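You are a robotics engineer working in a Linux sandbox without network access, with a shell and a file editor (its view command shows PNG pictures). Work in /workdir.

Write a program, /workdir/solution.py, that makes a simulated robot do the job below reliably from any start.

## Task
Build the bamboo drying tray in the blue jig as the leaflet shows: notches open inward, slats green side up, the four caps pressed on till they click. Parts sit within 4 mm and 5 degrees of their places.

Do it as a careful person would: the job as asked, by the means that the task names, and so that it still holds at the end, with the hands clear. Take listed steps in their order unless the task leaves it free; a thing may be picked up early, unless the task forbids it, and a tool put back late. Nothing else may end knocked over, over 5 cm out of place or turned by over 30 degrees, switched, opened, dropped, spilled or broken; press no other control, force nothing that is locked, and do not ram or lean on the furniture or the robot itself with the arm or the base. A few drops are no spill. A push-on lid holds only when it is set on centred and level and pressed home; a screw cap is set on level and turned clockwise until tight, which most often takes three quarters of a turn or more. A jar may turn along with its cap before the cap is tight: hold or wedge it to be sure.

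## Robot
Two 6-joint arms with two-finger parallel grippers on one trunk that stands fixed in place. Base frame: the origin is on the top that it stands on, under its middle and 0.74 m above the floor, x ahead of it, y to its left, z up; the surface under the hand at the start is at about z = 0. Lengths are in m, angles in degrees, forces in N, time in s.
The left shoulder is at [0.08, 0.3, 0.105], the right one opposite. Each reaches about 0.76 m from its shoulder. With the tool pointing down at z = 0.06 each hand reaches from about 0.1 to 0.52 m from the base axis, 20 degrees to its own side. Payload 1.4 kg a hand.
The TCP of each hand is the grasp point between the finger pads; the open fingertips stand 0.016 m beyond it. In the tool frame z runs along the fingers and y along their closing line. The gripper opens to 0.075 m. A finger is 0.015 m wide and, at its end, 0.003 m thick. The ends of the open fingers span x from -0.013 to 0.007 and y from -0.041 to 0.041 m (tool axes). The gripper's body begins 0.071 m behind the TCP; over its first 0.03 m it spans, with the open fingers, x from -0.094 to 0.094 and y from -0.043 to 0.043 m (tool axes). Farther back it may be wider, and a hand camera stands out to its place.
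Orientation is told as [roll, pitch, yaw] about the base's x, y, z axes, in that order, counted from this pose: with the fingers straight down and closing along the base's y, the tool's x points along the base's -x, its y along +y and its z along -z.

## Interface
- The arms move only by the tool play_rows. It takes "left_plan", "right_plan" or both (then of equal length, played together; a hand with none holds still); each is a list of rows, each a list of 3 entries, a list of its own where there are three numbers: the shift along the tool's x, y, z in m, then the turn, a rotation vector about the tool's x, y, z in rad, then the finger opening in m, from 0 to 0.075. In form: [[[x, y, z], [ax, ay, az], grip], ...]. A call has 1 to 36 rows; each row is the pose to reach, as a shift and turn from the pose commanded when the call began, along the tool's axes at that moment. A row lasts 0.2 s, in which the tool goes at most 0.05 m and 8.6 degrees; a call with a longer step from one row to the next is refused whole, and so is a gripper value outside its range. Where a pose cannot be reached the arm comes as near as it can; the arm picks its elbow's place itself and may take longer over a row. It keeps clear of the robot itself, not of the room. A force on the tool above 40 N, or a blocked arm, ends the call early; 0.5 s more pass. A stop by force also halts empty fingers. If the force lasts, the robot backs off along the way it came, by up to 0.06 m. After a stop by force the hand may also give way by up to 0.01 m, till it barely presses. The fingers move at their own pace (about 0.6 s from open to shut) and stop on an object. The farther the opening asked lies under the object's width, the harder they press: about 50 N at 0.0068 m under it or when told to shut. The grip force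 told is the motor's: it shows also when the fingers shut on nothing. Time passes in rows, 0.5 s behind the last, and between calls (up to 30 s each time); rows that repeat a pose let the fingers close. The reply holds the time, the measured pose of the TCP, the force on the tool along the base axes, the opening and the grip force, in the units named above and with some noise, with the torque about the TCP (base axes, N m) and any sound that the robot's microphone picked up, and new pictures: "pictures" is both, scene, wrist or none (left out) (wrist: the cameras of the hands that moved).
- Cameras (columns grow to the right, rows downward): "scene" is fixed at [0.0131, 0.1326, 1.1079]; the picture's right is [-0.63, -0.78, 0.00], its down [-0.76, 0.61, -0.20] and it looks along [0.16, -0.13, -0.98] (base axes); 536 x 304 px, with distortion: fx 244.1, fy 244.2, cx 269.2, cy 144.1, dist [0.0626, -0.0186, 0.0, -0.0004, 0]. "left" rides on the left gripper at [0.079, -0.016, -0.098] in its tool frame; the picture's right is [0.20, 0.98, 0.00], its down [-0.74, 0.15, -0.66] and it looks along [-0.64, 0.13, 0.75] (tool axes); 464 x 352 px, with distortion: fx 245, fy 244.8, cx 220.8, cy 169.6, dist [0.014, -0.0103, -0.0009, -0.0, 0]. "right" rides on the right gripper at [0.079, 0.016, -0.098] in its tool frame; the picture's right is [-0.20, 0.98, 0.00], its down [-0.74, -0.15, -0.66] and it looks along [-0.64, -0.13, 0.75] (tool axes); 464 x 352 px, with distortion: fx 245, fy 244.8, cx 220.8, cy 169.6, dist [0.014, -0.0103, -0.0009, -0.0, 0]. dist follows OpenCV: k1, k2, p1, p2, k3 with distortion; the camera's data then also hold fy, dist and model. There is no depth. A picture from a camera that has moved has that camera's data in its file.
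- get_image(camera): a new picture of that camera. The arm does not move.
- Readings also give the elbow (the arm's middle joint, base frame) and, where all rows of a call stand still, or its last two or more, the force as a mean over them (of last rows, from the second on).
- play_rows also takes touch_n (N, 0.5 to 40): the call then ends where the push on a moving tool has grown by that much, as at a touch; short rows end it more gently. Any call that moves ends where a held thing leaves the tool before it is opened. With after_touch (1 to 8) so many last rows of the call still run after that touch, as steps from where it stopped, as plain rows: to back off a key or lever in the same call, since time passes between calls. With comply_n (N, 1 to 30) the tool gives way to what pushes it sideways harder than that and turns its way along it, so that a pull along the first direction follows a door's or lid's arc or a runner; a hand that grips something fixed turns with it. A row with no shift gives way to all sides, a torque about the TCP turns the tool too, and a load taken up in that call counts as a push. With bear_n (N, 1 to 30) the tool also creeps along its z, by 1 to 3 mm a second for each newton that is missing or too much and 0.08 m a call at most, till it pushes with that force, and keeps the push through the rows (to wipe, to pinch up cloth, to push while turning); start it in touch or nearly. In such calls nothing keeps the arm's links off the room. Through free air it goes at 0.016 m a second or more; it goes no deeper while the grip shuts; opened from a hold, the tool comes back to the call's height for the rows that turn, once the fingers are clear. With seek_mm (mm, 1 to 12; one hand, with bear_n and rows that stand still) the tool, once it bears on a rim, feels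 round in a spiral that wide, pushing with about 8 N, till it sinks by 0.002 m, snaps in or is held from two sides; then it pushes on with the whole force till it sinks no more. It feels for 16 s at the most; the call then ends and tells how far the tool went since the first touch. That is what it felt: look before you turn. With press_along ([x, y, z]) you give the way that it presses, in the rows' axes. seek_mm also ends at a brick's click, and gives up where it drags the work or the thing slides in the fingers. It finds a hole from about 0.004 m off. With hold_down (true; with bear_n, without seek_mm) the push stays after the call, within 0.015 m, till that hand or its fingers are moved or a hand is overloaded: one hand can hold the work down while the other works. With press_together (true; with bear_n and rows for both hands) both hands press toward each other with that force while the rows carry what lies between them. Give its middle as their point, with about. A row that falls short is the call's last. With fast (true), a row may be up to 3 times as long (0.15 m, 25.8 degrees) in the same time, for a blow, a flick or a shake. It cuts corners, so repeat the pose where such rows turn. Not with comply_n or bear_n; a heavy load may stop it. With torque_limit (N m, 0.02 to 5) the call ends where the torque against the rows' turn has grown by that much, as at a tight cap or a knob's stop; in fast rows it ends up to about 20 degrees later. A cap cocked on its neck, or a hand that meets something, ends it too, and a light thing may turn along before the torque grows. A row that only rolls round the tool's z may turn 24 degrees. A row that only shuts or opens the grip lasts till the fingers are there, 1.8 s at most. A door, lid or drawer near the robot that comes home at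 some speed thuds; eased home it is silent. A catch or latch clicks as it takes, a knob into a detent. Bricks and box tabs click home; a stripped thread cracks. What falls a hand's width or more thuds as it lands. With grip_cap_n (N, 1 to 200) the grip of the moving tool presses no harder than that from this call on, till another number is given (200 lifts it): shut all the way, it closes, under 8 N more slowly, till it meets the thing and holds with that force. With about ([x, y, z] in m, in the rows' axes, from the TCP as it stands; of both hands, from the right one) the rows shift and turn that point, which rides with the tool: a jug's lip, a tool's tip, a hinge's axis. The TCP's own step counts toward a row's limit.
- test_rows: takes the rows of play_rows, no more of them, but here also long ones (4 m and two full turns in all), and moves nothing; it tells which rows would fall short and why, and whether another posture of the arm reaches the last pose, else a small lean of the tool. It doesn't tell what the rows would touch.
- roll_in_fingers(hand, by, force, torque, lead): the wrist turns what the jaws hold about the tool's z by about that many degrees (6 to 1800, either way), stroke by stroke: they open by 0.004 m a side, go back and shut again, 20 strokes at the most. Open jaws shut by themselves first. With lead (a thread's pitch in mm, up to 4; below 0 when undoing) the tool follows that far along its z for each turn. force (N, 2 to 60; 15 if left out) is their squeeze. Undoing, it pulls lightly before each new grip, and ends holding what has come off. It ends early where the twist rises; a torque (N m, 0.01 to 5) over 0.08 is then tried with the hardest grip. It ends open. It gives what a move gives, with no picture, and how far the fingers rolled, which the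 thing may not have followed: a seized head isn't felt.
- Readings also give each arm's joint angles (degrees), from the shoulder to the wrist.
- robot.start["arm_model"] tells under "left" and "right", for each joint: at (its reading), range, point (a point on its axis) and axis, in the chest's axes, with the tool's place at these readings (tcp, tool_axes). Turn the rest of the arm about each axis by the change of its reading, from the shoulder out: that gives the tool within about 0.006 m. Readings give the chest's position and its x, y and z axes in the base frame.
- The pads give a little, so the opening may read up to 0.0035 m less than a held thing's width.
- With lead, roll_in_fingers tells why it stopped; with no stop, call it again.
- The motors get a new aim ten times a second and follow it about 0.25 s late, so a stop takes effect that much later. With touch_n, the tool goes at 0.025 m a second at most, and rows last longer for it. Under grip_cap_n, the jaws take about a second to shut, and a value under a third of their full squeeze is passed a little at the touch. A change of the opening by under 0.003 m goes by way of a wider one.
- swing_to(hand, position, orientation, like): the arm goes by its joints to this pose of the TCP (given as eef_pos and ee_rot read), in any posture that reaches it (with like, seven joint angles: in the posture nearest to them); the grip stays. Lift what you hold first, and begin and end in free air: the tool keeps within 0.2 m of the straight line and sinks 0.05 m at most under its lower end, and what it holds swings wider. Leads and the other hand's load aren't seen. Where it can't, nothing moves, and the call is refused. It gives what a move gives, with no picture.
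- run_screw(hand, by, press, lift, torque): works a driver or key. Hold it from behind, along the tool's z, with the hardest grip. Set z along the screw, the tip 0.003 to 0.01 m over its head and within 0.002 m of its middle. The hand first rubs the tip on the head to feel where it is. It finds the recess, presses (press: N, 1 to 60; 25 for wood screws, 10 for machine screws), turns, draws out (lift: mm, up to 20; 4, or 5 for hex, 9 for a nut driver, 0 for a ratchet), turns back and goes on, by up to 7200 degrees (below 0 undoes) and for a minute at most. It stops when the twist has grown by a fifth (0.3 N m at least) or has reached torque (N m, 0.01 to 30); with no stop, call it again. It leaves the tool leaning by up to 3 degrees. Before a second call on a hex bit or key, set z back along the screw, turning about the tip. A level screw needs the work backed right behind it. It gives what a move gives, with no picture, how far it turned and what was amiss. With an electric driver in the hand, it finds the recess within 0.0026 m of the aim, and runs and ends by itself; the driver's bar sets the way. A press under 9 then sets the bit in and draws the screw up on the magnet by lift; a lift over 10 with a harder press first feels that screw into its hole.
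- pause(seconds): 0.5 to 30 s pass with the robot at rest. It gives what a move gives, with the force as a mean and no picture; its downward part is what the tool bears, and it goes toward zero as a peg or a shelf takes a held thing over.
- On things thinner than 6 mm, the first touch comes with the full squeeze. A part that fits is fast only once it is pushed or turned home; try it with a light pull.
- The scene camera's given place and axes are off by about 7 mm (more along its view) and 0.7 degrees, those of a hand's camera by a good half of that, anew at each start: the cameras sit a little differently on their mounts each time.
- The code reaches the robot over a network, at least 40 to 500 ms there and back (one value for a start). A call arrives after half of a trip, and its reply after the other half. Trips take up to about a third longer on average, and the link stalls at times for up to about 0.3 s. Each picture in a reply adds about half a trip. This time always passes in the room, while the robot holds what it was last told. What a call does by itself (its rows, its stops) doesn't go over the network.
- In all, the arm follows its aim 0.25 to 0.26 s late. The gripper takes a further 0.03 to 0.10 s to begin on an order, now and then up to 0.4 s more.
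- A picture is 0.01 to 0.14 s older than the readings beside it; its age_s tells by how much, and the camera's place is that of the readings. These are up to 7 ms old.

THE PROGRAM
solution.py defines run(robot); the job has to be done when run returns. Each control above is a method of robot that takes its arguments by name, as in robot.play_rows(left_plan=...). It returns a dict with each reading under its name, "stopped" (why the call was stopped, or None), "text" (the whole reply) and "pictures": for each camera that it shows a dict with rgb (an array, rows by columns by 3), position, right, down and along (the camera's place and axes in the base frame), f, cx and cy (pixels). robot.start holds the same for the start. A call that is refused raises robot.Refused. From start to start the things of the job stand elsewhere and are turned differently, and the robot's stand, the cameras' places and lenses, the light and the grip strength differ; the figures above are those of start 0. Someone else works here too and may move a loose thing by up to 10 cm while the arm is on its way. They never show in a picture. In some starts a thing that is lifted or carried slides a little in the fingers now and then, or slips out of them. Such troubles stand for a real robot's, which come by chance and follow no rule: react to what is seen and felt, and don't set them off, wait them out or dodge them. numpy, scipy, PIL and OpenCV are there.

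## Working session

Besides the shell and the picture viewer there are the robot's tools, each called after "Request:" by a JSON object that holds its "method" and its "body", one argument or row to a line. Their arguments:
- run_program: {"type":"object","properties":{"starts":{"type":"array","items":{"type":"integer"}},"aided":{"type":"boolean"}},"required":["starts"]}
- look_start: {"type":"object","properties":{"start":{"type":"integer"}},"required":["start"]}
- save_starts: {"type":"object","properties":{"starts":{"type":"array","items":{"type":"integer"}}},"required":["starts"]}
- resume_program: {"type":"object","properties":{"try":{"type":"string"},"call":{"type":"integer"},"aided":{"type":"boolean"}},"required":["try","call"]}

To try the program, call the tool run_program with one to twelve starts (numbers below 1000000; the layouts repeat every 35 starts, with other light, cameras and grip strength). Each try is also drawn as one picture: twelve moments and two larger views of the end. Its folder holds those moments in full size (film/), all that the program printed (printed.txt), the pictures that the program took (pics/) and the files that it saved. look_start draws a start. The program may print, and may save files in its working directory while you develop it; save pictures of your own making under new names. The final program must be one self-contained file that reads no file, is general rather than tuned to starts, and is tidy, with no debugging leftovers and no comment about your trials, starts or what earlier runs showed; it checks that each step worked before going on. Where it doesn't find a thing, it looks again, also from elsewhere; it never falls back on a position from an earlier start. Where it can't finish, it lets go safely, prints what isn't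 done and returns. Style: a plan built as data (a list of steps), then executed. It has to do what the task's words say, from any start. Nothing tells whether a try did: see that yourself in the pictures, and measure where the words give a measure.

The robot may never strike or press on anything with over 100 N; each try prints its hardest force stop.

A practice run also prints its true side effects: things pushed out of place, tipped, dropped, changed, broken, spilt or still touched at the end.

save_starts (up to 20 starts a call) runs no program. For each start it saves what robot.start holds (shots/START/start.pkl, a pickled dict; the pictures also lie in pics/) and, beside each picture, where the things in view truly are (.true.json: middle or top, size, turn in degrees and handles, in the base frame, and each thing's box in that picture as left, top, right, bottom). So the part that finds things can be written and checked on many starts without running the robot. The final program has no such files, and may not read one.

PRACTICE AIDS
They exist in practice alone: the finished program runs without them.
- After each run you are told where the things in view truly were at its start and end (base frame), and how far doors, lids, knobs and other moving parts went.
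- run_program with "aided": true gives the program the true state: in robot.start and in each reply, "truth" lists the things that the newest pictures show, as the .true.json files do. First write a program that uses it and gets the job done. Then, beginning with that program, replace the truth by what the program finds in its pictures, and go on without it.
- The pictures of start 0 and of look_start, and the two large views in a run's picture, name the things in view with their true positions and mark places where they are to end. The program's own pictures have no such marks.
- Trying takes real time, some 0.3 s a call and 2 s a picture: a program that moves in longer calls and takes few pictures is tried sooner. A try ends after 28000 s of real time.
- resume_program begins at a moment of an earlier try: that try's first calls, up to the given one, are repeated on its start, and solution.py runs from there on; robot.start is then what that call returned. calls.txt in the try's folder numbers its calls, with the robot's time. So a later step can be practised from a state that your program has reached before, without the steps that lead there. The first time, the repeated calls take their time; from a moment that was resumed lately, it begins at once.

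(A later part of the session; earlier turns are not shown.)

```bash
cd /workdir && cat src/e_chart.py src/f_room.py src/g_hand.py
```

```text
# ---------------------------------------------------------------- the table seen from above

CELL = 2 * MM
CORNER, CELLS = np.array([-0.46, -0.64]), (480, 720)
GRID = np.dstack([*(np.indices(CELLS) * CELL + CORNER[:, None, None]), np.full(CELLS, 0.011)])


def cells_of(points):
    index = np.rint((points[..., :2] - CORNER) / CELL).astype(int)
    return index[..., 0].clip(0, CELLS[0] - 1), index[..., 1].clip(0, CELLS[1] - 1)


def cover(image, points, value):
    """Fills the outline of these points, as seen from above."""
    corners = np.rint((points[:, :2] - CORNER)[:, ::-1] / CELL * 16).astype(np.int32)
    cv2.fillConvexPoly(image, cv2.convexHull(corners), value, shift=4)


def grown(image, by):
    return cv2.dilate(image, cv2.getStructuringElement(cv2.MORPH_ELLIPSE, (2 * round(by / CELL) + 1,) * 2))


def box_corners(kind, extra=0.0):
    length, width, height = SIZE[kind]
    return np.array(list(product((-length / 2 - extra, length / 2 + extra),
                                 (-width / 2 - extra, width / 2 + extra), (0, height))))


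def sharpness(picture, clear, cameras, points):
    """Pixels per millimetre with which a camera at these poses sees table points; zero where it does not."""
    local = (points - cameras[..., None, :3, 3]) @ cameras[..., :3, :3]
    pixels = picture.pixels(local)
    u, v = np.moveaxis(np.clip(pixels, 0, picture.size - 1).astype(int), -1, 0)
    seen = (local[..., 2] > 0.02) & (pixels > 2).all(-1) & (pixels < picture.size - 3).all(-1) & clear[v, u]
    return seen * picture.focal[0] * MM * cameras[..., None, 2, 3] / (local ** 2).sum(-1), pixels


def past_fingers(picture, bodies):
    """The pixels of a hand's picture that show the room rather than the hand."""
    pixels = np.mgrid[0:picture.size[1]:4, 0:picture.size[0]:4][::-1].reshape(2, -1).T + 1.5
    hand = (picture.cast(bodies, picture.rays(pixels))[3] >= 0) | (pixels[:, 1] > picture.centre[1] + 95)
    hand = cv2.dilate(hand.reshape(-(-picture.size[1] // 4), -1).astype(np.uint8), np.ones((3, 3)))
    return cv2.resize(hand, picture.size, interpolation=cv2.INTER_NEAREST) == 0


def past_robot(picture, arms, own=None):
    """The pixels that the trunk and the arms do not hide; of the camera's own arm, the upper arm counts."""
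    hidden = np.zeros(picture.size[::-1], np.uint8)
    for arm in arms:
        tool, points, _ = forward(arm.side, arm.q)
        chain = np.vstack([points[0] * [1, 1, 0], points[1:5], apply(tool, [[-0.03, 0, -0.06], [0.07, 0, -0.1]])])
        for chain, radius in ((chain[:3], 0.05), (chain[2:] if arm is not own else TRUNK, 0.07), (TRUNK, 0.055)):
            spots = picture.local(apply(arm.base_pose(), np.linspace(chain[:-1], chain[1:], 20).reshape(-1, 3)))
            spots = spots[spots[:, 2] > 0.4 * np.linalg.norm(spots, axis=1)]
            for pixel, depth in zip(picture.pixels(spots), spots[:, 2]):
                cv2.circle(hidden, pixel.astype(int), int(radius * picture.focal[0] / depth), 1, -1)
    return hidden == 0


class Chart:
    """The colours at some height over the table, cell by cell, each from the picture that shows it best."""

    def __init__(self, level=0.0):
        self.colour, self.sharp, self.level = np.zeros((*CELLS, 3), np.float32), np.zeros(CELLS, np.float32), level

    def add(self, picture, clear):
        sharp, pixels = sharpness(picture, clear, picture.pose, GRID.reshape(-1, 3) + self.level * UP)
        sharp = sharp.reshape(CELLS)
        colour = colours(picture.sample(pixels.reshape(*CELLS, 2))) - PAINT[TABLE] - picture.tint
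        near = (sharp > 0.15) & (np.abs(GRID[..., :2]) < [0.3, 0.45]).all(-1)
        for width in (0.25, 0.12):
            table = near & (np.abs(colour[..., 1:]).max(-1) < width)
            if table.sum() > 500:
                colour -= np.median(colour[table], 0)
        table = ((sharp > 0) & (np.abs(colour[..., 1:]).max(-1) < 0.09)).astype(np.float32)
        light, share = (cv2.blur(a, (41, 41)) for a in (table * colour[..., 0], table))
        colour[..., 0] -= light / (share + 0.02)
        better = sharp > np.maximum(self.sharp, 0.1)
        self.colour[better], self.sharp[better] = colour[better], sharp[better]

    def likeness(self, paint):
        """From 0 to 1: how much more a cell looks like this paint than like the table or any other."""
        scale = np.array([0.3, 0.045, 0.08])
        paints = (TABLE, BLUE, BROWN, WOOD, GREEN)
        off = {p: (((self.colour - (PAINT[p] - PAINT[TABLE])) / scale) ** 2).sum(-1) for p in paints}
        like = {p: (1 + off[p] / 3) ** -3 for p in paints}
        return (like[paint] / (sum(like.values()) + 0.002) * (self.sharp > 0)).astype(np.float32)

    def bare(self):
        return (self.sharp > 0) & (np.abs(self.colour[..., 1:]) < [0.11, 0.16]).all(-1)

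    def foreign(self):
        """A guess at the height of the pale things that are no part of the job: steep from their rims inward."""
        light, red, yellow = np.moveaxis(self.colour, -1, 0)
        pale = (self.sharp > 0) & (light > 0.35) & (yellow < -0.12) & (red > -0.28)
        pale &= (np.abs(GRID[..., :2]) > [0.2, 0.3]).any(-1) & (GRID[..., 0] > -0.2)
        pale = (cv2.blur(pale.astype(np.float32), (9, 9)) > 0.4).astype(np.uint8)
        for outline in cv2.findContours(grown(pale, 0.02), cv2.RETR_EXTERNAL, cv2.CHAIN_APPROX_SIMPLE)[0]:
            cv2.drawContours(pale, [outline], 0, 1, -1)
        depth = cv2.distanceTransform(pale, cv2.DIST_L2, 3) * CELL - 0.02
        return np.where(depth > 0, np.minimum(0.03 + 3 * depth, 0.3), 0).astype(np.float32)

    def find(self, kind, known=()):
        """Places that look like a part of this kind, the likeliest first."""
        like, unseen = self.likeness(TOP_PAINT[kind]), (self.sharp == 0).astype(np.float32)
        for part in known:
            outline, under = apply(part.pose, box_corners(part.kind, 3 * MM)), part.pose[2, 3] < self.level or part.kind == "jig"
            if TOP_PAINT[part.kind] == TOP_PAINT[kind] or not under:
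                cover(like, outline, 0.0)
                cover(unseen, outline, float(under))
        length, width = (round(size / CELL) for size in SIZE[kind][:2])
        best, yaws = np.zeros(CELLS, np.float32), np.zeros(CELLS)
        step = {"cap": 180, "rail": 2, "strip": 2}.get(kind, 3)
        side = int(np.hypot(*CELLS))
        for yaw in range(0, 180, step):
            M = cv2.getRotationMatrix2D((CELLS[1] / 2, CELLS[0] / 2), -yaw, 1)
            M[:, 2] += (side - CELLS[1]) / 2, (side - CELLS[0]) / 2
            score = fill_score(*(cv2.warpAffine(a, M, (side, side)) for a in (like, like + 0.45 * unseen)), length, width)
            score = cv2.warpAffine(score, M, CELLS[::-1], flags=cv2.INTER_LINEAR | cv2.WARP_INVERSE_MAP)
            yaws[score > best] = yaw * DEG
            best = np.maximum(best, score)
        found = []
        while len(found) < 14 and best.max() > 0.25:
            cell = np.unravel_index(best.argmax(), CELLS)
            found.append((float(best[cell]), flat(*GRID[cell][:2], yaws[cell])))
            cover(best, apply(found[-1][1], box_corners(kind) * [1.6, 2, 1]), 0.0)
        return found


def fill_score(like, hopeful, length, width):
    """How well a bar along the rows is filled in all its thirds, and not its surroundings."""
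    def around(image, rows, columns, axis, distance):
        mean = cv2.blur(image, (max(columns, 1) | 1, max(rows, 1) | 1))
        return np.roll(mean, distance, axis), mean, np.roll(mean, -distance, axis)

    thirds = around(hopeful, length // 3 - 1, width - 2, 0, length // 3)
    left, _, right = around(like, length, 3, 1, width // 2 + 4)
    front, _, back = around(like, 5, width - 2, 0, length // 2 + 5)
    inside = np.minimum(np.minimum.reduce(thirds) * 0.5 + sum(thirds) / 6, 2 * cv2.blur(like, (width | 1, length | 1)))
    return inside - 0.4 * (left + right) - 0.35 * (front + back)


# ---------------------------------------------------------------- room for the hands

def finger_points():
    """Points on a finger's lower end, y from its jaw outward."""
    points = []
    for z in np.array([14.9, 12, 9, 5, 0, -6, -12]) * MM:
        x0, x1, inner, outer = (np.interp(-z, -FINGER[:, 0], FINGER[:, k]) for k in range(1, 5))
        points += [(x, y, z) for x in np.linspace(x0, x1, int((x1 - x0) / (4 * MM)) + 2) for y in (inner, outer)]
    return np.array(points)


def body_points():
    """Points on the rest of the hand: the camera, the fingers' roots, the palm and the wrist."""
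    camera = product((0.068, 0.09), (-0.03, -0.015, 0, 0.015, 0.03), (-0.09, -0.11))
    roots = [(x, s * (0.015 + np.interp(-z, -FINGER[:, 0], FINGER[:, 4])), z) for z in (-0.025, -0.04, -0.055)
             for x in np.linspace(np.interp(-z, -FINGER[:, 0], FINGER[:, 1]), 0.006, 6) for s in (-1, 0, 1)]
    palm = product(np.linspace(-0.094, 0.006, 8), np.linspace(-0.043, 0.043, 7), [-0.066])
    wrist = product((-0.08, -0.044, -0.01), (-0.035, 0, 0.035), (-0.13, -0.2))
    return np.array([*camera, *roots, *palm, (0.01, 0, -0.11), (0.025, 0, -0.11), (0.045, 0, -0.11), *wrist])


FINGER_POINTS, BODY_POINTS = finger_points(), body_points()
BODY_CORNERS = BODY_POINTS[ConvexHull(BODY_POINTS).vertices]
FEET = [(lathe(0, [(0.045, 0), (0.045, 0.16)], HAND), foot * [1, 1, 0]) for foot in SHOULDER.values()]
FEET += [(lathe(0, [(0.06, 0), (0.06, 0.7)], HAND), TRUNK[0])]


def jaw_points(opening):
    return np.vstack([(FINGER_POINTS + [0, opening / 2, 0]) * [1, s, 1] for s in (1, -1)])


def underside(kind, more_length=0.0, more_width=0.0):
    length, width = SIZE[kind][0] + 2 * more_length, SIZE[kind][1] + 2 * more_width
    return np.array(list(product(*(np.linspace(-a / 2, a / 2, int(a / 0.012) + 2) for a in (length, width)), [0])))


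class Room:
    """All that stands on the table, but for one part: as solids, and as heights seen from above."""

    def __init__(self, belief, foreign, without=None):
        base = belief.arms["right"].base_pose()
        placed = [(solid, part.pose) for part in belief.parts if part is not without and not part.holder
                  for solid in SHAPES[part.kind].solids] + [(solid, base @ pose(foot)) for solid, foot in FEET]
        self.solids = [(apply(T, solid.corners), solid.planes @ inverse(T)) for solid, T in placed]
        self.height, self.foreign = np.zeros(CELLS, np.float32), foreign
        for corners, _ in sorted(self.solids, key=lambda solid: solid[0][:, 2].max()):
            cover(self.height, corners, float(corners[:, 2].max()))
        self.wide = grown(self.height, 8 * MM)

    def gap(self, poses, points):
        """The least height of these points over what lies under them or close beside."""
        world = apply(poses, points)
        return (world[..., 2] - self.wide[cells_of(world)]).min(-1)

    def clearance(self, poses, points, enough=0.01):
        """The least distance of these points from any solid; below zero inside one."""
        world = apply(poses, points)
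        least, low, high = np.full(len(world), enough), world.min(1) - enough, world.max(1) + enough
        for corners, planes in self.solids:
            near = ((corners.max(0) > low) & (corners.min(0) < high)).all(1)
            if near.any():
                least[near] = np.minimum(least[near], (world[near] @ planes[:, :3].T + planes[:, 3]).max(-1).min(-1))
        return least

    def resting(self, kind, T):
        """How a part comes to rest if it is let down over this place."""
        T, half = levelled(T, 0), max(SIZE[kind][0] / 2 - 3 * MM, MM)
        along, slopes = np.linspace(-half, half, 60), np.linspace(-0.4, 0.4, 161) * (kind != "cap")
        heights = self.height[cells_of(apply(T, along[:, None] * [1, 0, 0]))]
        middles = (heights - slopes[:, None] * along).max(1) + 1e-4 * np.abs(slopes)
        return raised(T, middles.min()) @ pose(axes=turn((0, -np.arctan(slopes[middles.argmin()]), 0)))


def risk(foreign, poses, points=BODY_CORNERS):
    """How deep these points may reach into foreign things, with a margin."""
    world = apply(poses, points)
    height = foreign[cells_of(world)]
    return ((height > 0) * np.maximum(height + 0.02 - world[..., 2], 0)).max(-1)


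# ---------------------------------------------------------------- choosing grasps

OPEN = 0.075
NEVER, RELAY_COST, DRAG_COST = 1000.0, 3.0, 9.0
PAD = np.array([0.0005, 0, 0.009])
TIP_HEIGHT = {"batten": 3 * MM, "rail": 2.5 * MM, "slat": 2 * MM, "strip": 2 * MM, "cap": 4 * MM}


def tilted(tilt):
    """Tool axes with the camera looking along +x and the fingers leaning that way."""
    return pose(axes=turn((0, -tilt, 0)) @ TOOL_DOWN)


def likes(kind):
    """The turns after which a part looks the same."""
    count = {"cap": 18, "rail": 1}.get(kind, 2)
    return np.array([flat(0, 0, 2 * np.pi * k / count) for k in range(count)])


class Grasps:
    """The ways to hold a kind of part, as poses of the tool in the part's frame."""

    def __init__(self, kind):
        half, rows = SIZE[kind][0] / 2, []
        behind = [half] if kind == "cap" else np.r_[0.011, np.arange(0.02, half + 0.001, 0.0175), half + 0.02, 2 * half - 0.03]
        tilts = np.array([-15, 0, 10, 20, 28, 36, 42, 47, 51] + [54] * (kind == "cap")) * DEG
        for tilt, back, way in product(tilts, behind, likes("cap" if kind == "cap" else "slat")):
            axes = tilted(tilt)
            height = max(TIP_HEIGHT[kind] - apply(axes, FINGER_POINTS)[:, 2].min(), 3 * MM - apply(axes, BODY_POINTS)[:, 2].min())
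            tool = pose((back - half - apply(axes, [PAD])[0, 0], 0, height)) @ axes
            # The camera should see the part's near end while the part is fitted.
            end = inverse(tool) @ [-half, 0, SIZE[kind][2], 1]
            hidden = np.arctan2(0.079 - end[0], end[2] + 0.098) < 9 * DEG
            carry = 0.3 * (abs(back - half) / 0.06) ** 2 + ((tilt / DEG - 18) / 45) ** 2 + (back < 0.02 < half)
            fitting = 2.5 * hidden + (max(tilt / DEG - 25, 0) / 10) ** 2 + (max(10 - tilt / DEG, 0) / 20) ** 2
            rows.append((way @ tool, apply(way, [[back - half, 0, 0]])[0], carry, fitting + 3 * (back < 0.03 < half)))
        self.tools, self.points, self.carry, self.fitting = (np.array(column) for column in zip(*rows))


GRASPS = {kind: Grasps(kind) for kind in TIP_HEIGHT}


@dataclass
class Move:
    """One part taken up and set down, swinging about the grasp as the jaws shut; or dragged, if they stay shut."""
    cost: float
    part: Part
    side: str
    tool: np.ndarray
    swing: float
    opening: float
    target: np.ndarray
    final: bool


class Planner:
    """Finds the cheapest way to bring a part to its place, by way of resting places if need be."""

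    def __init__(self, belief, foreign, bare, part):
        self.arms, self.part, self.bare, self.grasps = list(belief.arms.values()), part, bare, GRASPS[part.kind]
        self.room, self.full_room = Room(belief, foreign, part), Room(belief, foreign)
        self.start, self.swings, self.openings = self.start_costs()

    def reach_costs(self, tools):
        """For each arm and each pose of the tool: how awkward it is to get there."""
        costs = np.full((len(self.arms), *tools.shape[:-2]), NEVER)
        for cost, arm in zip(costs, self.arms):
            room = arm.joints(tools)[1] / DEG
            able = room > 2
            chosen = tools[able]
            above = arm.joints(raised(chosen, 0.04))[1] / DEG
            gap = self.room.gap(chosen, BODY_CORNERS)
            cost[able] = (np.maximum(1 - room[able] / 12, 0) ** 2 * 2 + np.clip(1 - above / 4, 0, 3) * 0.3
                          + np.maximum(1 - gap / 0.015, 0) ** 2 * 3 + NEVER * (gap < MM) + 100 * risk(self.room.foreign, chosen))
        return costs

    def crowding(self, room, tools):
        """How tight it is round the fingers, with the opening that suits best."""
        openings = np.minimum(SIZE[self.part.kind][1] + np.array([2, 4, 6, 9, 13, 20, 30, 42, 60]) * MM, OPEN)
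        gaps = np.array([room.clearance(tools, jaw_points(opening), 6 * MM) for opening in openings])
        gap, body = gaps.max(0), room.gap(tools, BODY_POINTS)
        cost = 6 * (1 - gap / (6 * MM)) ** 4 + 3 * np.maximum(1 - body / 0.012, 0) ** 2
        return cost + NEVER * ((gap < -MM) | (body < 0)), openings[gaps.argmax(0)]

    def start_costs(self):
        grasps, T, kind = self.grasps, self.part.pose, self.part.kind
        best = np.full((len(self.arms), len(grasps.tools)), NEVER)
        swings, openings = np.zeros(best.shape), np.zeros(best.shape)
        for swing in np.array([0] if kind == "cap" else [0, -15, 15, -30, 30, -45, 45]) * DEG:
            swung, halfway = (np.array([T @ swing_about(point, angle) for point in grasps.points]) for angle in (swing, swing / 2))
            tools = swung @ grasps.tools
            cost = self.reach_costs(tools) + grasps.carry + (2.5 + abs(swing) / (20 * DEG)) * (swing != 0)
            for failed in self.part.failed:
                cost += 4 * np.exp(-(np.linalg.norm((tools - failed)[:, :3] * [2, 2, 2, 50], axis=(1, 2))) ** 2)
            able = (cost < best).any(0)
            if not able.any():
                continue
            crowding, opening = np.zeros((2, len(tools)))
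            crowding[able], opening[able] = self.crowding(self.full_room, tools[able])
            if swing:
                outline = underside(kind) + 5 * MM * UP
                for poses in (swung[able], halfway[able]):
                    crowding[able] += 4 * ((self.room.clearance(poses, outline) < MM) | (risk(self.room.foreign, poses, outline) > 0))
            better = (cost + crowding < best) & able
            best, swings, openings = (np.where(better, new, old) for new, old in
                                      ((cost + crowding, best), (swing, swings), (opening, openings)))
        return best, swings, openings

    def goal_costs(self, goals):
        tools = goals[:, None] @ self.grasps.tools
        costs = self.reach_costs(tools) + self.grasps.fitting
        able = (costs < NEVER).any(0)
        fingers = self.room.clearance(tools[able], jaw_points(SIZE[self.part.kind][1] + 6 * MM))
        costs[:, able] += NEVER * (fingers < MM) + 3 * np.maximum(1 - self.room.gap(tools[able], BODY_POINTS) / 0.012, 0) ** 2
        return costs.min(1), costs.argmin(1)

    def resting_places(self):
        """Poses on the bare table or on the jig where the part can lie with room round it."""
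        kind, chance = self.part.kind, np.random.default_rng(len(self.part.failed))
        spots = np.array([flat(*row) for row in chance.uniform([-0.2, -0.4, -np.pi], [0.27, 0.38, np.pi], (12000, 3))])
        cells = cells_of(apply(spots, underside(kind, 0.015, 0.022)))
        level = self.room.height[cells].max(1)
        middle = np.abs(apply(spots, box_corners(kind) * [0.5, 1, 0])[..., :2]) < [0.09, 0.11]
        on_jig = (np.abs(level - JIG_TOP) < 0.1 * MM) & middle.all((1, 2))
        usable = on_jig | (level == 0) & (self.bare[cells].mean(1) > 0.97)
        spots[:, 2, 3] = level
        return spots[usable & (self.room.foreign[cells].max(1) == 0)][:900]

    def move_to(self, goals):
        """The first move on the way to any of these poses."""
        onward, which = self.goal_costs(goals)
        targets, final = goals[which], np.ones(onward.shape, bool)
        if (self.start + onward).min() > RELAY_COST + 1.5 and self.start.min() < NEVER:
            spots = self.resting_places()
            rest = self.reach_costs(spots[:, None] @ self.grasps.tools)
            for _ in range(2 * bool(len(spots))):
                from_spot = (rest + (onward + self.grasps.carry)[:, None]).min((0, 2)) + RELAY_COST
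                by_spot = rest + from_spot[:, None]
                better = by_spot.min(1) < onward
                onward, final = np.minimum(onward, by_spot.min(1)), final & ~better
                targets[better] = spots[by_spot.argmin(1)[better]]
        total = self.start + onward
        arm, k = at = np.unravel_index(total.argmin(), total.shape)
        tool = swing_about(self.grasps.points[k], self.swings[at]) @ self.grasps.tools[k]
        return Move(total[at], self.part, self.arms[arm].side, tool, self.swings[at], self.openings[at], targets[at], final[at])

    def drag(self):
        """The move that draws the part out of a tight spot, under the shut fingertips."""
        T, kind = self.part.pose, self.part.kind
        tools = raised(self.grasps.tools, SIZE[kind][2] - TIP_HEIGHT[kind])
        costs = self.reach_costs(T @ tools) + 5 * self.grasps.carry
        costs += NEVER * (self.room.clearance(T @ tools, jaw_points(0)) < 0)
        arm, k = at = np.unravel_index(costs.argmin(), costs.shape)
        ways = 0.03 * likes("cap")[:, :3, 0]
        room = sum(self.room.clearance(np.array([pose(share * way) @ T for way in ways]), underside(kind) + 5 * MM * UP, 0.03)
                   for share in (0.3, 0.6, 1))
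        return Move(costs[at], self.part, self.arms[arm].side, tools[k], 0.0, 0.0, pose(ways[room.argmax()]) @ T, False)


def swing_about(point, angle):
    return pose(point) @ flat(0, 0, angle) @ pose(-point)


# ---------------------------------------------------------------- moving an arm

TRAVEL_HEIGHT = 0.088
PARKED = np.array([0, -25, 105, 75, 0, 0]) * DEG
# Shaking the joints by about their friction's dead band lets them come to rest on their aim.
SHAKE = np.array([0.5, 0.8, -0.5, 0.8, 0.8, 0.8]) * DEG


class Trouble(Exception):
    """A step went wrong in a way that another attempt may mend."""


class Lost(Trouble):
    """A part is not where it was thought to be."""


class Hand:
    def __init__(self, robot, belief, side, foreign):
        self.robot, self.belief, self.side, self.arm, self.foreign = robot, belief, side, belief.arms[side], foreign
        self.aim = self.sent = self.arm.q
        self.bias, self.grip, self.reply, self.parked, self.heard = np.zeros(6), OPEN, robot.start, False, ""

    @property
    def tool(self):
        return self.arm.tool()[0]

    @property
    def load(self):
        return next((part for part in self.belief.parts if part.holder is self.arm), None)

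    @property
    def foot(self):
        return apply(self.arm.base_pose(), [SHOULDER[self.side]])[0] * [1, 1, 0]

    def play(self, path, picture=False, **options):
        """Sends joint aims, one a row, with rows put in between where a step is long.  Tells what cut it short."""
        aims = [self.sent]
        for q in np.array(path) + self.bias:
            step = step_to(forward(self.side, aims[-1])[0], forward(self.side, q)[0])
            angle = max(np.linalg.norm(step[3:]), np.abs(q - aims[-1]).max())
            aims += list(np.linspace(aims[-1], q, int(max(np.linalg.norm(step[:3]) / 0.035, angle / (7 * DEG))) + 2)[1:])
        self.parked, self.aim = False, path[-1]
        for first in range(1, len(aims), 36):
            origin, chunk = inverse(forward(self.side, self.sent)[0]), aims[first:first + 36]
            steps = [step_to(np.eye(4), origin @ forward(self.side, q)[0]) for q in chunk]
            rows = [[step[:3].tolist(), step[3:].tolist(), float(self.grip)] for step in steps]
            extra = {"pictures": "wrist"} if picture and first + 36 >= len(aims) else {}
            self.hear(self.robot.play_rows(**{self.side + "_plan": rows}, **extra, **options))
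            self.sent, stop = chunk[-1], self.reply["stopped"] or "out of reach" in self.reply["text"] and "out of reach"
            if stop or options:
                log("   STOP", stop, self.reply["text"].split("time_s")[0], self.reply["text"].split("chest axes")[-1])
                self.stay()
            if stop:
                return stop
        return None

    def hear(self, reply):
        self.reply, self.heard = reply, self.heard + reply["text"]
        self.arm.read(reply)

    def stay(self):
        """Makes the pose where the arm stands the commanded one, as after a stop that is not known."""
        self.aim = self.sent = self.arm.q
        reading = [self.reply[f"{self.side}_{name}"] for name in ("eef_pos", "ee_rot", "joint angles")]
        with suppress(self.robot.Refused):
            self.hear(self.robot.swing_to(hand=self.side, position=reading[0], orientation=reading[1], like=reading[2]))

    def go(self, path, picture=False):
        stop = self.play(path, picture)
        if stop:
            raise Trouble(f"the {self.side} arm was stopped: {stop}")

    def set_grip(self, opening, picture=False):
        self.grip = float(np.clip(opening, 0, OPEN))
        self.go([self.aim] * 4, picture)

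    def outline(self):
        """Points on the fingers, the hand and its load."""
        points = [jaw_points(self.grip)[::5], BODY_CORNERS]
        if self.load:
            points.append(apply(self.load.own_pose(), underside(self.load.kind)))
        return np.vstack(points)

    def within_reach(self, T, wary=False):
        """Joint angles for this pose, shifted toward the shoulder or else away as far as the arm or foreign things ask."""
        inward = (self.foot - T[:3, 3]) * [1, 1, 0]
        tries = np.tile(T, (50, 1, 1))
        tries[:, :3, 3] += np.r_[0:30, -1:-21:-1][:, None] * 0.005 * inward / np.linalg.norm(inward)
        room = np.minimum(self.arm.joints(tries)[1], DEG) - (wary and risk(self.foreign, tries, self.outline()))
        q = self.arm.joints(tries[np.argmax(room >= room.max() - 0.1 * DEG)])[0]
        return np.clip(q, LIMITS[:, 0] + DEG / 2, LIMITS[:, 1] - DEG / 2)

    def line(self, A, B, pace=0.012):
        step = step_to(A, B)
        count = int(max(np.linalg.norm(step[:3]), 0.15 * np.linalg.norm(step[3:])) / pace) + 1
        return [self.within_reach(nudged(A, step * (i + 1) / count)) for i in range(count)]

    def aloft(self, T):
        """The pose raised till the fingers and their load pass over all parts."""
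        return raised(T, max(0, TRAVEL_HEIGHT - apply(T, self.outline())[:, 2].min()))

    def arc(self, A, B):
        """A path round the arm's foot along which a level load stays level."""
        foot = self.foot

        def polar(T):
            x, y, z = T[:3, 3] - foot
            ahead = T[:3, 1] @ [-1j, 1, 0]
            heading = np.arctan2(y, x) + np.angle(ahead / (x + 1j * y))
            return np.array([np.arctan2(y, x), np.hypot(x, y), z, heading]), turn(-heading * UP) @ T[:3, :3]

        (a, axes_a), (b, axes_b) = polar(A), polar(B)
        tilt = step_to(pose(axes=axes_a), pose(axes=axes_b))[3:]
        count = int(np.abs(np.r_[(b - a) * [12, 35, 35, 9], tilt * 9]).max()) + 1
        path = []
        for share in np.arange(1, count + 1) / count:
            swing, radius, z, heading = a + share * (b - a)
            position = foot + [radius * np.cos(swing), radius * np.sin(swing), z]
            T = pose(position, turn(heading * UP) @ turn(share * tilt) @ axes_a)
            path.append(self.within_reach(self.aloft(T), wary=True))
        return path

    def travel(self, T, picture=False):
        """Up, across and down to this pose; it ends at rest."""
        here = self.arm.tool_at(self.aim)
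        up = self.line(here, self.aloft(here))
        across = self.arc(self.arm.tool_at(up[-1]), self.arm.tool_at(self.within_reach(self.aloft(T))))
        over = self.line(self.arm.tool_at(across[-1]), self.aloft(T))
        down = self.line(self.arm.tool_at(over[-1]), T)
        self.go(up + up[-1:] + across + over + down + down[-1:] * 2, picture)

    def glide(self, T, picture=False, pace=0.008):
        path = self.line(self.arm.tool_at(self.aim), T, pace)
        self.go(path + path[-1:] * 2, picture)

    def settle(self, T, picture=False, pace=0.006, shake=1.0):
        """Goes to a pose nearby with shaking joints, so that it keeps to the line and comes to rest on the pose."""
        path = self.line(self.arm.tool_at(self.aim), T, pace)
        widths = np.r_[np.full(len(path), 0.55), np.linspace(shake, 0, int(14 * shake) + 1)]
        path += path[-1:] * (len(widths) - len(path))
        self.go([q + SHAKE * width * (-1) ** (len(path) - i) for i, (q, width) in enumerate(zip(path, widths))], picture)
        log("   settle", np.round((self.arm.q - self.aim) / DEG, 2), np.round(step_to(T, self.tool)[:3] / MM, 1))
        if shake == 1:
            self.bias = np.clip(self.bias + 0.5 * (self.aim - self.arm.q), -DEG, DEG)

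    def park(self):
        if not self.parked:
            self.travel(self.arm.tool_at(PARKED))
            self.parked = True
```

```bash
cd /workdir && cat src/h_eyes.py src/i_job.py
```

```text
# ---------------------------------------------------------------- looking

SEEN = 0.42


def squared(T):
    """The jig looks the same both ways round; take the way that faces ahead."""
    return T if T[0, 0] > 0 else T @ HALF_TURN


def ends(kind):
    return np.array([[-SIZE[kind][0] / 2, 0, 0], [SIZE[kind][0] / 2, 0, 0]]) * (kind != "cap")


@dataclass
class Shot:
    hand: Hand
    reply: dict
    picture: Picture
    clear: np.ndarray


class Eyes:
    """Finds the jig and the parts, and keeps their poses up to date."""

    def __init__(self, robot):
        self.robot, self.belief = robot, Belief(robot.start, flat(-0.3, 0.1, 0))
        self.foreign, self.bare = np.zeros(CELLS, np.float32), np.zeros(CELLS, np.uint8)
        self.hands = {side: Hand(robot, self.belief, side, self.foreign) for side in SHOULDER}
        self.lenses, self.clear, self.chance = {}, {}, np.random.default_rng(0)

    def use(self, side):
        for other in self.hands.values():
            if other.side != side:
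                other.park()
        return self.hands[side]

    def picture(self, hand):
        pictures = hand.reply.get("pictures") or {}
        if hand.side not in pictures:
            pictures = self.robot.get_image(camera=hand.side)["pictures"]
        return Picture(pictures[hand.side])

    def look(self, hand, part=None, doubts=(), enough=SEEN):
        """Corrects the state from the hand's picture.  True if it shows the part, within one of these doubts."""
        picture, state = self.picture(hand), self.belief.state
        before, fits = state.cov.copy(), []
        for doubt in doubts or [None]:
            state.cov = before.copy()
            if doubt is not None:
                part.loosen(doubt)
            fits.append(self.belief.fit(hand.arm, picture))
            if fits[-1].score(part) > 0.7:
                break
        state.cov = before
        fit = max(fits, key=lambda fit: fit.score(part) - 0.04 * fits.index(fit))
        log("   look %.2f" % fit.overall, [round(float(fit.score(part)), 2) for fit in fits], fit.scores.get(part, (0, 0))[1])
        note(self, picture, fit, hand)
        if fit.overall > SEEN and fit.score(part) > enough:
            self.belief.accept(fit)
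            return True
        return False

    def calibrate(self):
        """Learns from the fingers how each camera sits, and draws the arms back."""
        for side, hand in self.hands.items():
            self.belief.accept(self.belief.fit(hand.arm, self.picture(hand), fingers=True))
            hand.grip = 0.0
            inward = hand.aim + [-np.sign(SHOULDER[side][1]) * 8 * DEG, -4 * DEG, 0, 0, 0, 0]
            hand.go([inward, PARKED, PARKED, PARKED], picture=True)
            hand.parked = True
            picture = self.lenses[side] = self.picture(hand)
            fit = self.belief.fit(hand.arm, picture, fingers=True)
            log("fingers", fit.overall)
            self.clear[side] = past_fingers(picture, self.belief.view(hand.arm, picture, self.belief.state.mean)[0][-3:])

    def scene_chart(self):
        picture, chart = Picture(self.robot.get_image(camera="scene")["pictures"]["scene"]), Chart()
        picture.pose = self.belief.arms["right"].base_pose() @ picture.pose
        chart.add(picture, past_robot(picture, self.belief.arms.values()))
        return chart

    def viewpoints(self, points, sides=SHOULDER):
        """All safe poses to look from, with their cameras' places and how sharply each shows these points."""
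        room, views, cameras, sharp = Room(self.belief, self.foreign), [], [], []
        for side in sides:
            hand = self.hands[side]
            tools = hand.arm.base_pose() @ pose(SHOULDER[side] * [1, 1, 0]) @ VIEWS
            tools = tools[(hand.arm.joints(tools)[1] > 2 * DEG) & (room.gap(tools, BODY_POINTS) > 0.03)
                          & (risk(self.foreign, tools) == 0)]
            camera = tools @ inverse(hand.tool) @ hand.arm.camera(self.belief.state.mean)[0]
            views += [(side, T) for T in tools]
            cameras.append(camera[:, :3, 3])
            sharp.append(sharpness(self.lenses[side], self.clear[side], camera, points)[0])
        return views, np.vstack(cameras), np.vstack(sharp)

    def best_views(self, views, worth, count):
        """The worthiest views, unlike each other."""
        tools = np.array([T for _, T in views])
        for _ in range(count):
            side, T = views[worth.argmax()]
            worth = worth * (1 - 0.8 * np.exp(-(((tools - T)[:, :3] * [1, 1, 1, 10]) ** 2).sum((1, 2))))
            yield side, T

    def shoot(self, side, T):
        hand = self.use(side)
        here = hand.arm.tool_at(hand.aim)
        if hand.grip > 0 and hand.aloft(here)[2, 3] > here[2, 3] + 5 * MM:
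            hand.glide(hand.aloft(here))
        hand.grip = 0.0
        hand.travel(T, picture=True)
        picture = self.picture(hand)
        picture.pose = hand.arm.camera(self.belief.state.mean)[0]
        return Shot(hand, hand.reply, picture, self.clear[side] & past_robot(picture, self.belief.arms.values(), hand.arm))

    def refit(self, shot):
        shot.hand.arm.read(shot.reply)
        fit = self.belief.fit(shot.hand.arm, shot.picture)
        shot.hand.arm.read(shot.hand.reply)
        return fit

    def find_jig(self):
        """Sets the frame on the jig, roughly from the scene camera and then exactly from each hand."""
        found = self.scene_chart().find("jig")
        if not found:
            raise Trouble("the jig is not to be seen")
        for arm in self.belief.arms.values():
            arm.anchor = inverse(squared(found[0][1])) @ arm.anchor
        self.foreign[:] = self.scene_chart().foreign()
        shots = []
        for side in ("left", "right"):
            views, _, sharp = self.viewpoints(SHAPES["jig"].samples[::40, :3], [side])
            good = 0
            for view in self.best_views(views, np.minimum(sharp, 0.5).sum(1), 7):
                shot = self.shoot(*view)
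                fit = self.refit(shot)
                log("jig view", side, round(fit.overall, 2))
                if fit.overall > 0.55:
                    self.belief.accept(fit)
                    shots.append(shot)
                    good += 1
                if good == 3:
                    break
            else:
                raise Trouble(f"the {side} camera does not find the jig")
        return shots

    def survey(self, centre=(0, 0), radius=1.0, shots=(), hints=()):
        """Looks over the table round a point, sharply enough to tell every part, and finds those that are missing."""
        points = GRID[::12, ::12].reshape(-1, 3)
        reach = np.min([np.linalg.norm(points - hand.foot, axis=1) for hand in self.hands.values()], 0)
        behind = points[:, 0] < self.hands["left"].foot[0] - 0.1
        points = points[(reach < 0.76) & ~behind & (np.abs(points[:, 1]) < 0.5) & (self.foreign[cells_of(points)] == 0)
                        & (np.linalg.norm(points[:, :2] - centre, axis=1) < radius)]
        views, _, sharp = self.viewpoints(points)
        sharp = np.clip(sharp - 0.2, 0, 0.3 if radius > 0.3 else 0.6) * self.chance.uniform(0.85, 1, (len(views), 1))
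        seen, chosen = np.zeros(len(points)), []
        for shot in shots:
            seen = np.maximum(seen, np.clip(sharpness(shot.picture, shot.clear, shot.picture.pose, points)[0] - 0.2, 0, 0.3))
        while len(chosen) < 4 + 12 * radius:
            gain = np.maximum(sharp - seen, 0).sum(1)
            chosen.append(views[gain.argmax()])
            seen = np.maximum(seen, sharp[gain.argmax()])
        chosen.sort(key=lambda view: (self.hands[view[0]].parked, view[0], self.hands[view[0]].arm.joints(view[1])[0][0]))
        shots = list(shots)
        for view in chosen:
            shots.append(self.shoot(*view))
            fit = self.refit(shots[-1])
            if fit.overall > 0.55:
                self.belief.accept(fit)
        top = max(part.pose[2, 3] + SIZE[part.kind][2] for part in self.belief.parts)
        charts = [Chart(level) for level in np.arange(0, min(top, 0.05), 0.022)]
        for shot in shots:
            shot.hand.arm.read(shot.reply)
            shot.picture.pose = shot.hand.arm.camera(self.belief.state.mean)[0]
            for chart in charts:
                chart.add(shot.picture, shot.clear)
        for kinds in (("slat", "rail", "batten", "strip"), ("cap",)):
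            self.identify(charts, shots, [kind for kind in kinds if self.belief.missing(kind)], hints)
        for shot in shots:
            fit = self.refit(shot)
            if fit.overall > 0.5:
                self.belief.accept(fit)
        return charts[0]

    def identify(self, charts, shots, kinds, hints):
        """Tries what looks like a missing part against the pictures, and keeps what fits best."""
        room = Room(self.belief, self.foreign)
        trials = [(*self.trial(self.belief.missing(kind)[0], T, shots), kind) for kind, T in hints if kind in kinds]
        for kind, chart in product(kinds, charts):
            places = [room.resting(kind, T) for _, T in chart.find(kind, self.belief.parts)]
            places = [T for T in places if abs(T[2, 3] - chart.level) < 0.02][:len(self.belief.missing(kind)) + 4]
            trials += [(*self.trial(self.belief.missing(kind)[0], T @ way, shots, room), kind) for T in places
                       for way in ((np.eye(4), HALF_TURN) if kind == "rail" else [np.eye(4)])]
        for score, T, kind in sorted(trials, key=lambda trial: -trial[0]):
            core = underside(kind, -4 * MM, -4 * MM) * [0.8, 1, 1] + (SIZE[kind][2] - 3 * MM) * UP
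            free = Room(self.belief, self.foreign).clearance(T[None], core)[0] > 0
            log("  trial", kind, round(score, 2), T[:3, 3].round(3), free, bool(self.belief.missing(kind)))
            if score > SEEN and free and self.belief.missing(kind):
                self.belief.missing(kind)[0].put(T, on_table(3 * MM, 1.5 * DEG * (kind != "cap")))

    def trial(self, part, T, shots, room=None):
        """How well the part, put about here, fits the pictures that show the place best; and where it then lies."""
        points = apply(T, underside(part.kind))
        worth = [np.sqrt(sharpness(shot.picture, shot.clear, shot.picture.pose, points)[0]).sum() for shot in shots]
        scores = [(0, 4)]
        for i in np.argsort(worth)[::-1][:3]:
            part.put(T, on_table(6 * MM, 2.5 * DEG * (part.kind != "cap")))
            fit = self.refit(shots[i])
            score, count = fit.scores.get(part, (0, 0))
            if count:
                score *= min(shots[i].picture.shows(shots[i].picture.bodies, self.belief.parts.index(part)) / 0.7, 1)
            scores.append((score, count))
            if score > SEEN:
                T = room.resting(part.kind, part.own_pose(fit.mean)) if room else part.own_pose(fit.mean)
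        part.forget()
        score, count = np.array(scores).T
        return np.average(score, weights=count), T

    def search(self, part, guesses):
        """Looks for a part that was lost from sight, in ever wider circles round where it may be."""
        part.forget()
        for radius in (0.17, 0.25, 1.0):
            if part.anchor is None:
                self.survey(guesses[0][:2, 3], radius, hints=[(part.kind, T) for T in guesses])

    def side_views(self, hand, part):
        """Poses from which this hand's camera sees the part from its side, where a raised end shows."""
        points = apply(part.pose, ends(part.kind) + SIZE[part.kind][2] * UP)
        views, cameras, sharp = self.viewpoints(np.vstack([points, points.mean(0) + 0.02 * UP]), [hand.side])
        rays = points[None] - cameras[:, None]
        rays /= np.linalg.norm(rays, axis=2, keepdims=True)
        oblique = np.abs(rays @ part.pose[:3, 1]) if part.kind != "cap" else np.linalg.norm(rays[..., :2], axis=2)
        way = np.linalg.norm((np.array([T for _, T in views]) - hand.tool)[:, :3] * [1, 1, 1, 4], axis=(1, 2))
        worth = (sharp.min(1) + 0.05 * sharp.mean(1)) * (0.1 + np.minimum(oblique, 0.55).min(1)) / (4 + way)
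        return self.best_views(views, worth, 2)


VIEWS = np.array([flat(0, 0, swing * DEG) @ flat(radius, 0, roll * DEG, z) @ tilted(tilt * DEG)
                  for swing, radius, roll, (tilt, z) in
                  product(range(-96, 97, 8), np.arange(0.18, 0.55, 0.06), range(-105, 106, 35),
                          ((0, 0.11), (15, 0.17), (20, 0.11), (28, 0.22)))])


# ---------------------------------------------------------------- the job

@dataclass
class Step:
    kind: str
    x: float
    y: float

    def __str__(self):
        return f"the {self.kind} at x = {self.x:+.3f}, y = {self.y:+.3f} of the jig"


def make_plan():
    """The leaflet's steps in their order."""
    sides = (1, -1)
    return ([Step("batten", 0, s * PIN_Y) for s in sides]
            + [Step("rail", s * PIN_X, 0) for s in sides]
            + [Step("slat", 0, k * PITCH) for k in range(-4, 5)]
            + [Step("strip", s * PIN_X, 0) for s in sides]
            + [Step("cap", s * PIN_X, t * PIN_Y) for s in sides for t in sides])


# For each kind: the height of its underside in place, and how far above that it meets what guides it.
LEVEL = {"batten": 0.012, "rail": 0.026, "slat": 0.0362, "strip": 0.046, "cap": 0.0552}
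ENTRY = {"batten": 0.0062, "rail": 0.041, "slat": 0.0081, "strip": 0.021, "cap": 0.0118}
SEATED = {"batten": 3.5 * MM, "rail": 2.5 * MM, "slat": 2.5 * MM, "strip": 2.5 * MM, "cap": 2.5 * MM}
IN_HAND = spread(np.array([1.0, 0.3, 0.7]) * MM, np.array([0.4, 0.7, 0.4]) * DEG)
CREEP = spread(np.array([0.3, 0.05, 0.2]) * MM, np.array([0.05, 0.2, 0.05]) * DEG)
SLIDE = spread(np.array([6, 0.3, 4]) * MM, np.array([0.4, 5, 0.4]) * DEG)


def lying(kind, size):
    """The doubt about a part that lies flat, its ends uncertain by about this much."""
    return on_table(size, size / 0.12 * (kind != "cap"))


class Job:
    def __init__(self, robot):
        self.eyes = Eyes(robot)
        self.belief, self.hands, self.in_work = self.eyes.belief, self.eyes.hands, None

    def placed(self, kind):
        return [part for part in self.belief.parts if part.kind == kind and part.slot]

    def goal(self, step):
        """The pose for this step's part, from where the parts under it truly lie."""
        z = LEVEL[step.kind]
        if step.kind == "batten":
            return flat(step.x, step.y, 0, z)
        if step.kind == "slat":
            rails = sorted(self.placed("rail"), key=lambda rail: rail.slot.x)
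            a, b = (apply(rail.pose, [[np.sign(rail.slot.x) * step.y, 0, 0]])[0] for rail in rails)
        else:
            pins = np.vstack([apply(batten.pose, [[-PIN_X, 0, 0], [PIN_X, 0, 0]]) for batten in self.placed("batten")])
            ys = (step.y, step.y) if step.kind == "cap" else (-np.sign(step.x) * PIN_Y, np.sign(step.x) * PIN_Y)
            a, b = (pins[np.linalg.norm(pins[:, :2] - [step.x, y], axis=1).argmin()] for y in ys)
        return flat(*(a + b)[:2] / 2, np.arctan2(b[1] - a[1], b[0] - a[0]), z)

    def nearest_goal(self, step, T):
        goals = self.goal(step) @ likes(step.kind)
        return goals[np.argmax(goals[:, :2, 0] @ T[:2, 0])]

    def miss(self, part, T):
        """How far each end of the part is from where it would be in this pose."""
        return apply(part.pose, ends(part.kind)) - apply(T, ends(part.kind))

    def choose(self, step):
        """The cheapest move that brings a loose part to this step's place, or nearer to it."""
        loose = [part for part in self.belief.parts if part.kind == step.kind and not part.slot]
        first = [part for part in loose if part is self.in_work or part.pose[2, 3] > 5 * MM]
        planners = sorted((Planner(self.belief, self.eyes.foreign, self.eyes.bare, part) for part in first or loose),
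                          key=lambda planner: planner.start.min())[:2]
        if planners[0].start.min() > DRAG_COST and planners[0].drag().cost < DRAG_COST:
            return planners[0].drag()
        return min((planner.move_to(self.goal(step) @ likes(step.kind)) for planner in planners), key=lambda move: move.cost)

    def approach(self, move):
        """Brings the hand close over the part, and makes sure on the way that the part is still there."""
        hand, part, planned = self.eyes.use(move.side), move.part, move.part.pose
        for close in (False, True):
            hand.grip = move.opening if close else max(move.opening, 0.05)
            if close:
                hand.settle(raised(part.pose @ move.tool, SIZE[part.kind][2] + 2 * MM), picture=True)
            else:
                hand.travel(raised(planned @ move.tool, 0.04), picture=True)
            if not self.eyes.look(hand, part, [lying(part.kind, MM if close else 1.5 * MM), lying(part.kind, 9 * MM)]):
                raise Lost(f"the {part.kind} is not where it was")
            if np.abs(self.miss(part, planned)).max() > 5 * MM:
                raise Trouble(f"the {part.kind} has been moved")
        cover(self.eyes.bare, apply(part.pose, box_corners(part.kind, 0.012)), 1)
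        return hand

    def drag(self, move):
        hand, part = self.approach(move), move.part
        for T, pace in ((part.pose, 0.004), (move.target, 0.002)):
            hand.glide(raised(T @ move.tool, -0.012), pace=pace, picture=True)
            log("  drag", np.round(step_to(T @ move.tool, hand.tool) * np.repeat([1 / MM, 1 / DEG], 3), 1))
        hand.glide(raised(hand.tool, 0.03))
        part.failed.clear()
        self.eyes.search(part, [move.target, part.pose])

    def take(self, move):
        hand, part, width = self.approach(move), move.part, SIZE[move.part.kind][1]
        hand.settle(part.pose @ move.tool, pace=0.002, shake=0.55)
        off = step_to(part.pose @ move.tool, hand.tool)
        log("  at grasp", np.round(off * np.repeat([1 / MM, 1 / DEG], 3), 1))
        if off[2] > 2 * MM:
            hand.settle(raised(part.pose @ move.tool, -off[2]), shake=0.55)
            off = step_to(part.pose @ move.tool, hand.tool)
            log("  at grasp again", np.round(off * np.repeat([1 / MM, 1 / DEG], 3), 1))
        part.failed.append(hand.tool)
        if off[2] > 4.5 * MM:
            raise Trouble(f"the fingers do not get down beside the {part.kind}")
        hand.set_grip(0)
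        log("  width", hand.arm.opening)
        if not width - 4 * MM < hand.arm.opening < width + 2 * MM:
            raise Trouble(f"the fingers did not get the {part.kind}")
        part.put(clamped(inverse(hand.tool) @ part.pose, part.kind == "cap"), IN_HAND, hand.arm)
        origin, self.in_work = part.pose, part
        hand.glide(raised(hand.tool, 0.025), picture=True, pace=0.004)
        self.watch(hand)
        part.failed.pop()
        return origin

    def watch(self, hand):
        part = hand.load
        before = part.own_pose()
        if hand.arm.opening < SIZE[part.kind][1] - 5 * MM or not self.eyes.look(hand, part, [CREEP, SLIDE]):
            raise Lost(f"the {part.kind} is no longer seen in the hand")
        log("   in hand", np.round(step_to(before, part.own_pose()) * np.repeat([1 / MM, 1 / DEG], 3), 1))

    def holding(self, hand, T, height):
        """The tool's pose that holds its load at this height over a pose."""
        return raised(T, height) @ inverse(hand.load.own_pose())

    def lower(self, hand, T, height):
        """Shakes the load down to this height over a pose; tells how high its higher end stays."""
        hand.settle(self.holding(hand, T, height if height > 0 else -2.5 * MM), picture=True, pace=0.0015, shake=0.55)
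        self.watch(hand)
        log("  down", round(height / MM), np.round(self.miss(hand.load, T) / MM, 1).tolist())
        return self.miss(hand.load, T)[:, 2].max()

    def lay_down(self, hand, T):
        part = hand.load
        hand.travel(self.holding(hand, T, 0.015), picture=True)
        self.watch(hand)
        self.lower(hand, T, 0)
        self.release(hand)
        part.put(Room(self.belief, self.eyes.foreign, part).resting(part.kind, part.pose), lying(part.kind, MM))
        if not self.eyes.look(hand, part, [lying(part.kind, MM), lying(part.kind, 9 * MM)]):
            raise Lost(f"the {part.kind} is not where it was laid down")

    def insert(self, hand, step, near):
        """Lines the load up with its place and lets it down, again and again if need be.  True once it is in."""
        part, entry = hand.load, ENTRY[step.kind]
        hand.travel(self.holding(hand, near, entry + 0.015), picture=True)
        self.watch(hand)
        for attempt in range(7):
            for turn_ in range(5):
                hand.settle(self.holding(hand, self.nearest_goal(step, near), entry + 3 * MM), picture=turn_ == 0)
                if turn_ == 0:
                    self.watch(hand)
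                miss = self.miss(part, self.nearest_goal(step, near))
                log("  miss", np.round(miss / MM, 1).tolist())
                if np.abs(miss[:, :2]).max() < (0.6 + 0.15 * turn_) * MM:
                    break
            heights = [height for height in (entry - 9 * MM, entry - 0.025) if height > 0] + [0] * (step.kind != "cap")
            if all(self.lower(hand, self.nearest_goal(step, near), height) < height + (5.5 if height else 3.5) * MM for height in heights):
                if step.kind != "cap" or self.press(hand, self.nearest_goal(step, near)):
                    return True
        return False

    def press(self, hand, T):
        part, hand.heard = hand.load, ""
        if len(self.placed("cap")) % 2:
            for depth in (4, 10, 16, 24, 32, 42, 54):
                stop = hand.play(hand.line(hand.arm.tool_at(hand.aim), self.holding(hand, T, -depth * MM), 0.002))
                log("  press", depth, np.round(self.miss(part, T)[0] / MM, 1), np.round((hand.arm.q - hand.aim) / DEG, 2), hand.reply[hand.side + "_wrist_force"], "click" in hand.heard, stop)
                if "click" in hand.heard or stop:
                    break
            hand.glide(hand.tool)
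        else:
            for force in (6, 12, 20, 30):
                hand.play([hand.aim] * 14, bear_n=force, press_along=(-hand.tool[2, :3]).tolist())
                log("  bear", force, np.round(self.miss(part, T)[0] / MM, 1), "click" in hand.heard)
                if "click" in hand.heard:
                    break
        log([line for line in hand.heard.splitlines() if "click" in line or "sound" in line])
        return "click" in hand.heard

    def confirm(self, hand, part, T):
        """Whether the part lies in this pose: at that height it must fit there both from above and from its side."""
        def fits():
            part.put(levelled(part.pose if np.abs(self.miss(part, T)[:, :2]).max() < 2.5 * MM else T, T[2, 3]), lying(part.kind, 1.5 * MM))
            seen = self.eyes.look(hand, part, enough=0.55)
            log("  result", seen, np.round(self.miss(part, T) / MM, 1).tolist())
            return seen and np.abs(self.miss(part, T)).max() < SEATED[part.kind]

        return fits() and any(self.eyes.shoot(*view) and fits() for view in self.eyes.side_views(hand, part))

    def release(self, hand):
        part = hand.load
        if part:
            part.put(part.pose, lying(part.kind, MM))
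        hand.set_grip(max(hand.grip, hand.arm.opening + 8 * MM))
        hand.settle(raised(hand.tool, 0.025), picture=bool(part), pace=0.004, shake=0)
        for other in self.belief.parts[1:]:
            other.loosen(lying(other.kind, 0.2 * MM))

    def attempt(self, step, move):
        hand, part = self.hands[move.side], move.part
        if not move.opening:
            return self.drag(move)
        origin = self.take(move)
        if not move.final:
            return self.lay_down(hand, move.target)
        if not self.insert(hand, step, move.target):
            part.failed.append(origin @ move.tool)
            return self.lay_down(hand, origin)
        self.release(hand)
        T = self.nearest_goal(step, move.target)
        if not self.confirm(hand, part, T):
            self.eyes.search(part, [T])
        if part.anchor is not None and np.abs(self.miss(part, self.nearest_goal(step, part.pose))).max() < SEATED[part.kind]:
            part.slot, self.in_work = step, None

    def carry_out(self, step):
        for _ in range(10):
            if not any(part.kind == step.kind and not part.slot for part in self.belief.parts):
                self.eyes.survey()
                continue
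            move = self.choose(step)
            log(f"{step}: {move.side} cost {move.cost:.1f} tilt {np.degrees(np.arccos(-move.tool[2, 2])):.0f} at {move.tool[0, 3]:.3f} swing {move.swing / DEG:.0f} opening {move.opening:.3f} final {move.final} from {move.part.pose[:3, 3].round(3)}")
            if move.cost >= NEVER:
                return False
            try:
                self.attempt(step, move)
            except Trouble as trouble:
                log("TROUBLE", trouble)
                hand, part = self.hands[move.side], move.part
                lost = isinstance(trouble, Lost) or hand.load
                self.release(hand)
                if lost:
                    self.eyes.search(part, [Room(self.belief, self.eyes.foreign, part).resting(part.kind, part.pose)])
            if move.part.slot:
                return True
        return False

    def prepare(self):
        eyes = self.eyes
        eyes.calibrate()
        chart = eyes.survey(shots=eyes.find_jig())
        eyes.bare[:] = chart.bare()
        eyes.foreign[:] = np.where(chart.sharp > 0.2, np.minimum(chart.foreign(), grown(eyes.foreign, 0.03)), eyes.foreign)

    def run(self, plan):
        for step in plan:
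            if not self.carry_out(step):
                print("Not done:", step)
                break
        for hand in self.hands.values():
            hand.park()


def clamped(T, round_):
    """A part's pose in the tool's frame once the jaws have squared and centred it."""
    across = T[1, :3] * ([1, 1, 0] if round_ else [0, 1, 0])
    across = T[:3, :3] @ across / np.linalg.norm(across)
    axis = np.cross(across, [0, 1, 0])
    T = pose(PAD) @ pose(axes=turn(axis / np.sinc(np.arccos(min(across[1], 1)) / np.pi))) @ pose(-PAD) @ T
    return pose((0, -T[1, 3], 0)) @ T


def log(*words):
    print(*words)


def note(*things):
    pass


def run(robot):
    job = Job(robot)
    job.prepare()
    job.run(make_plan())
```

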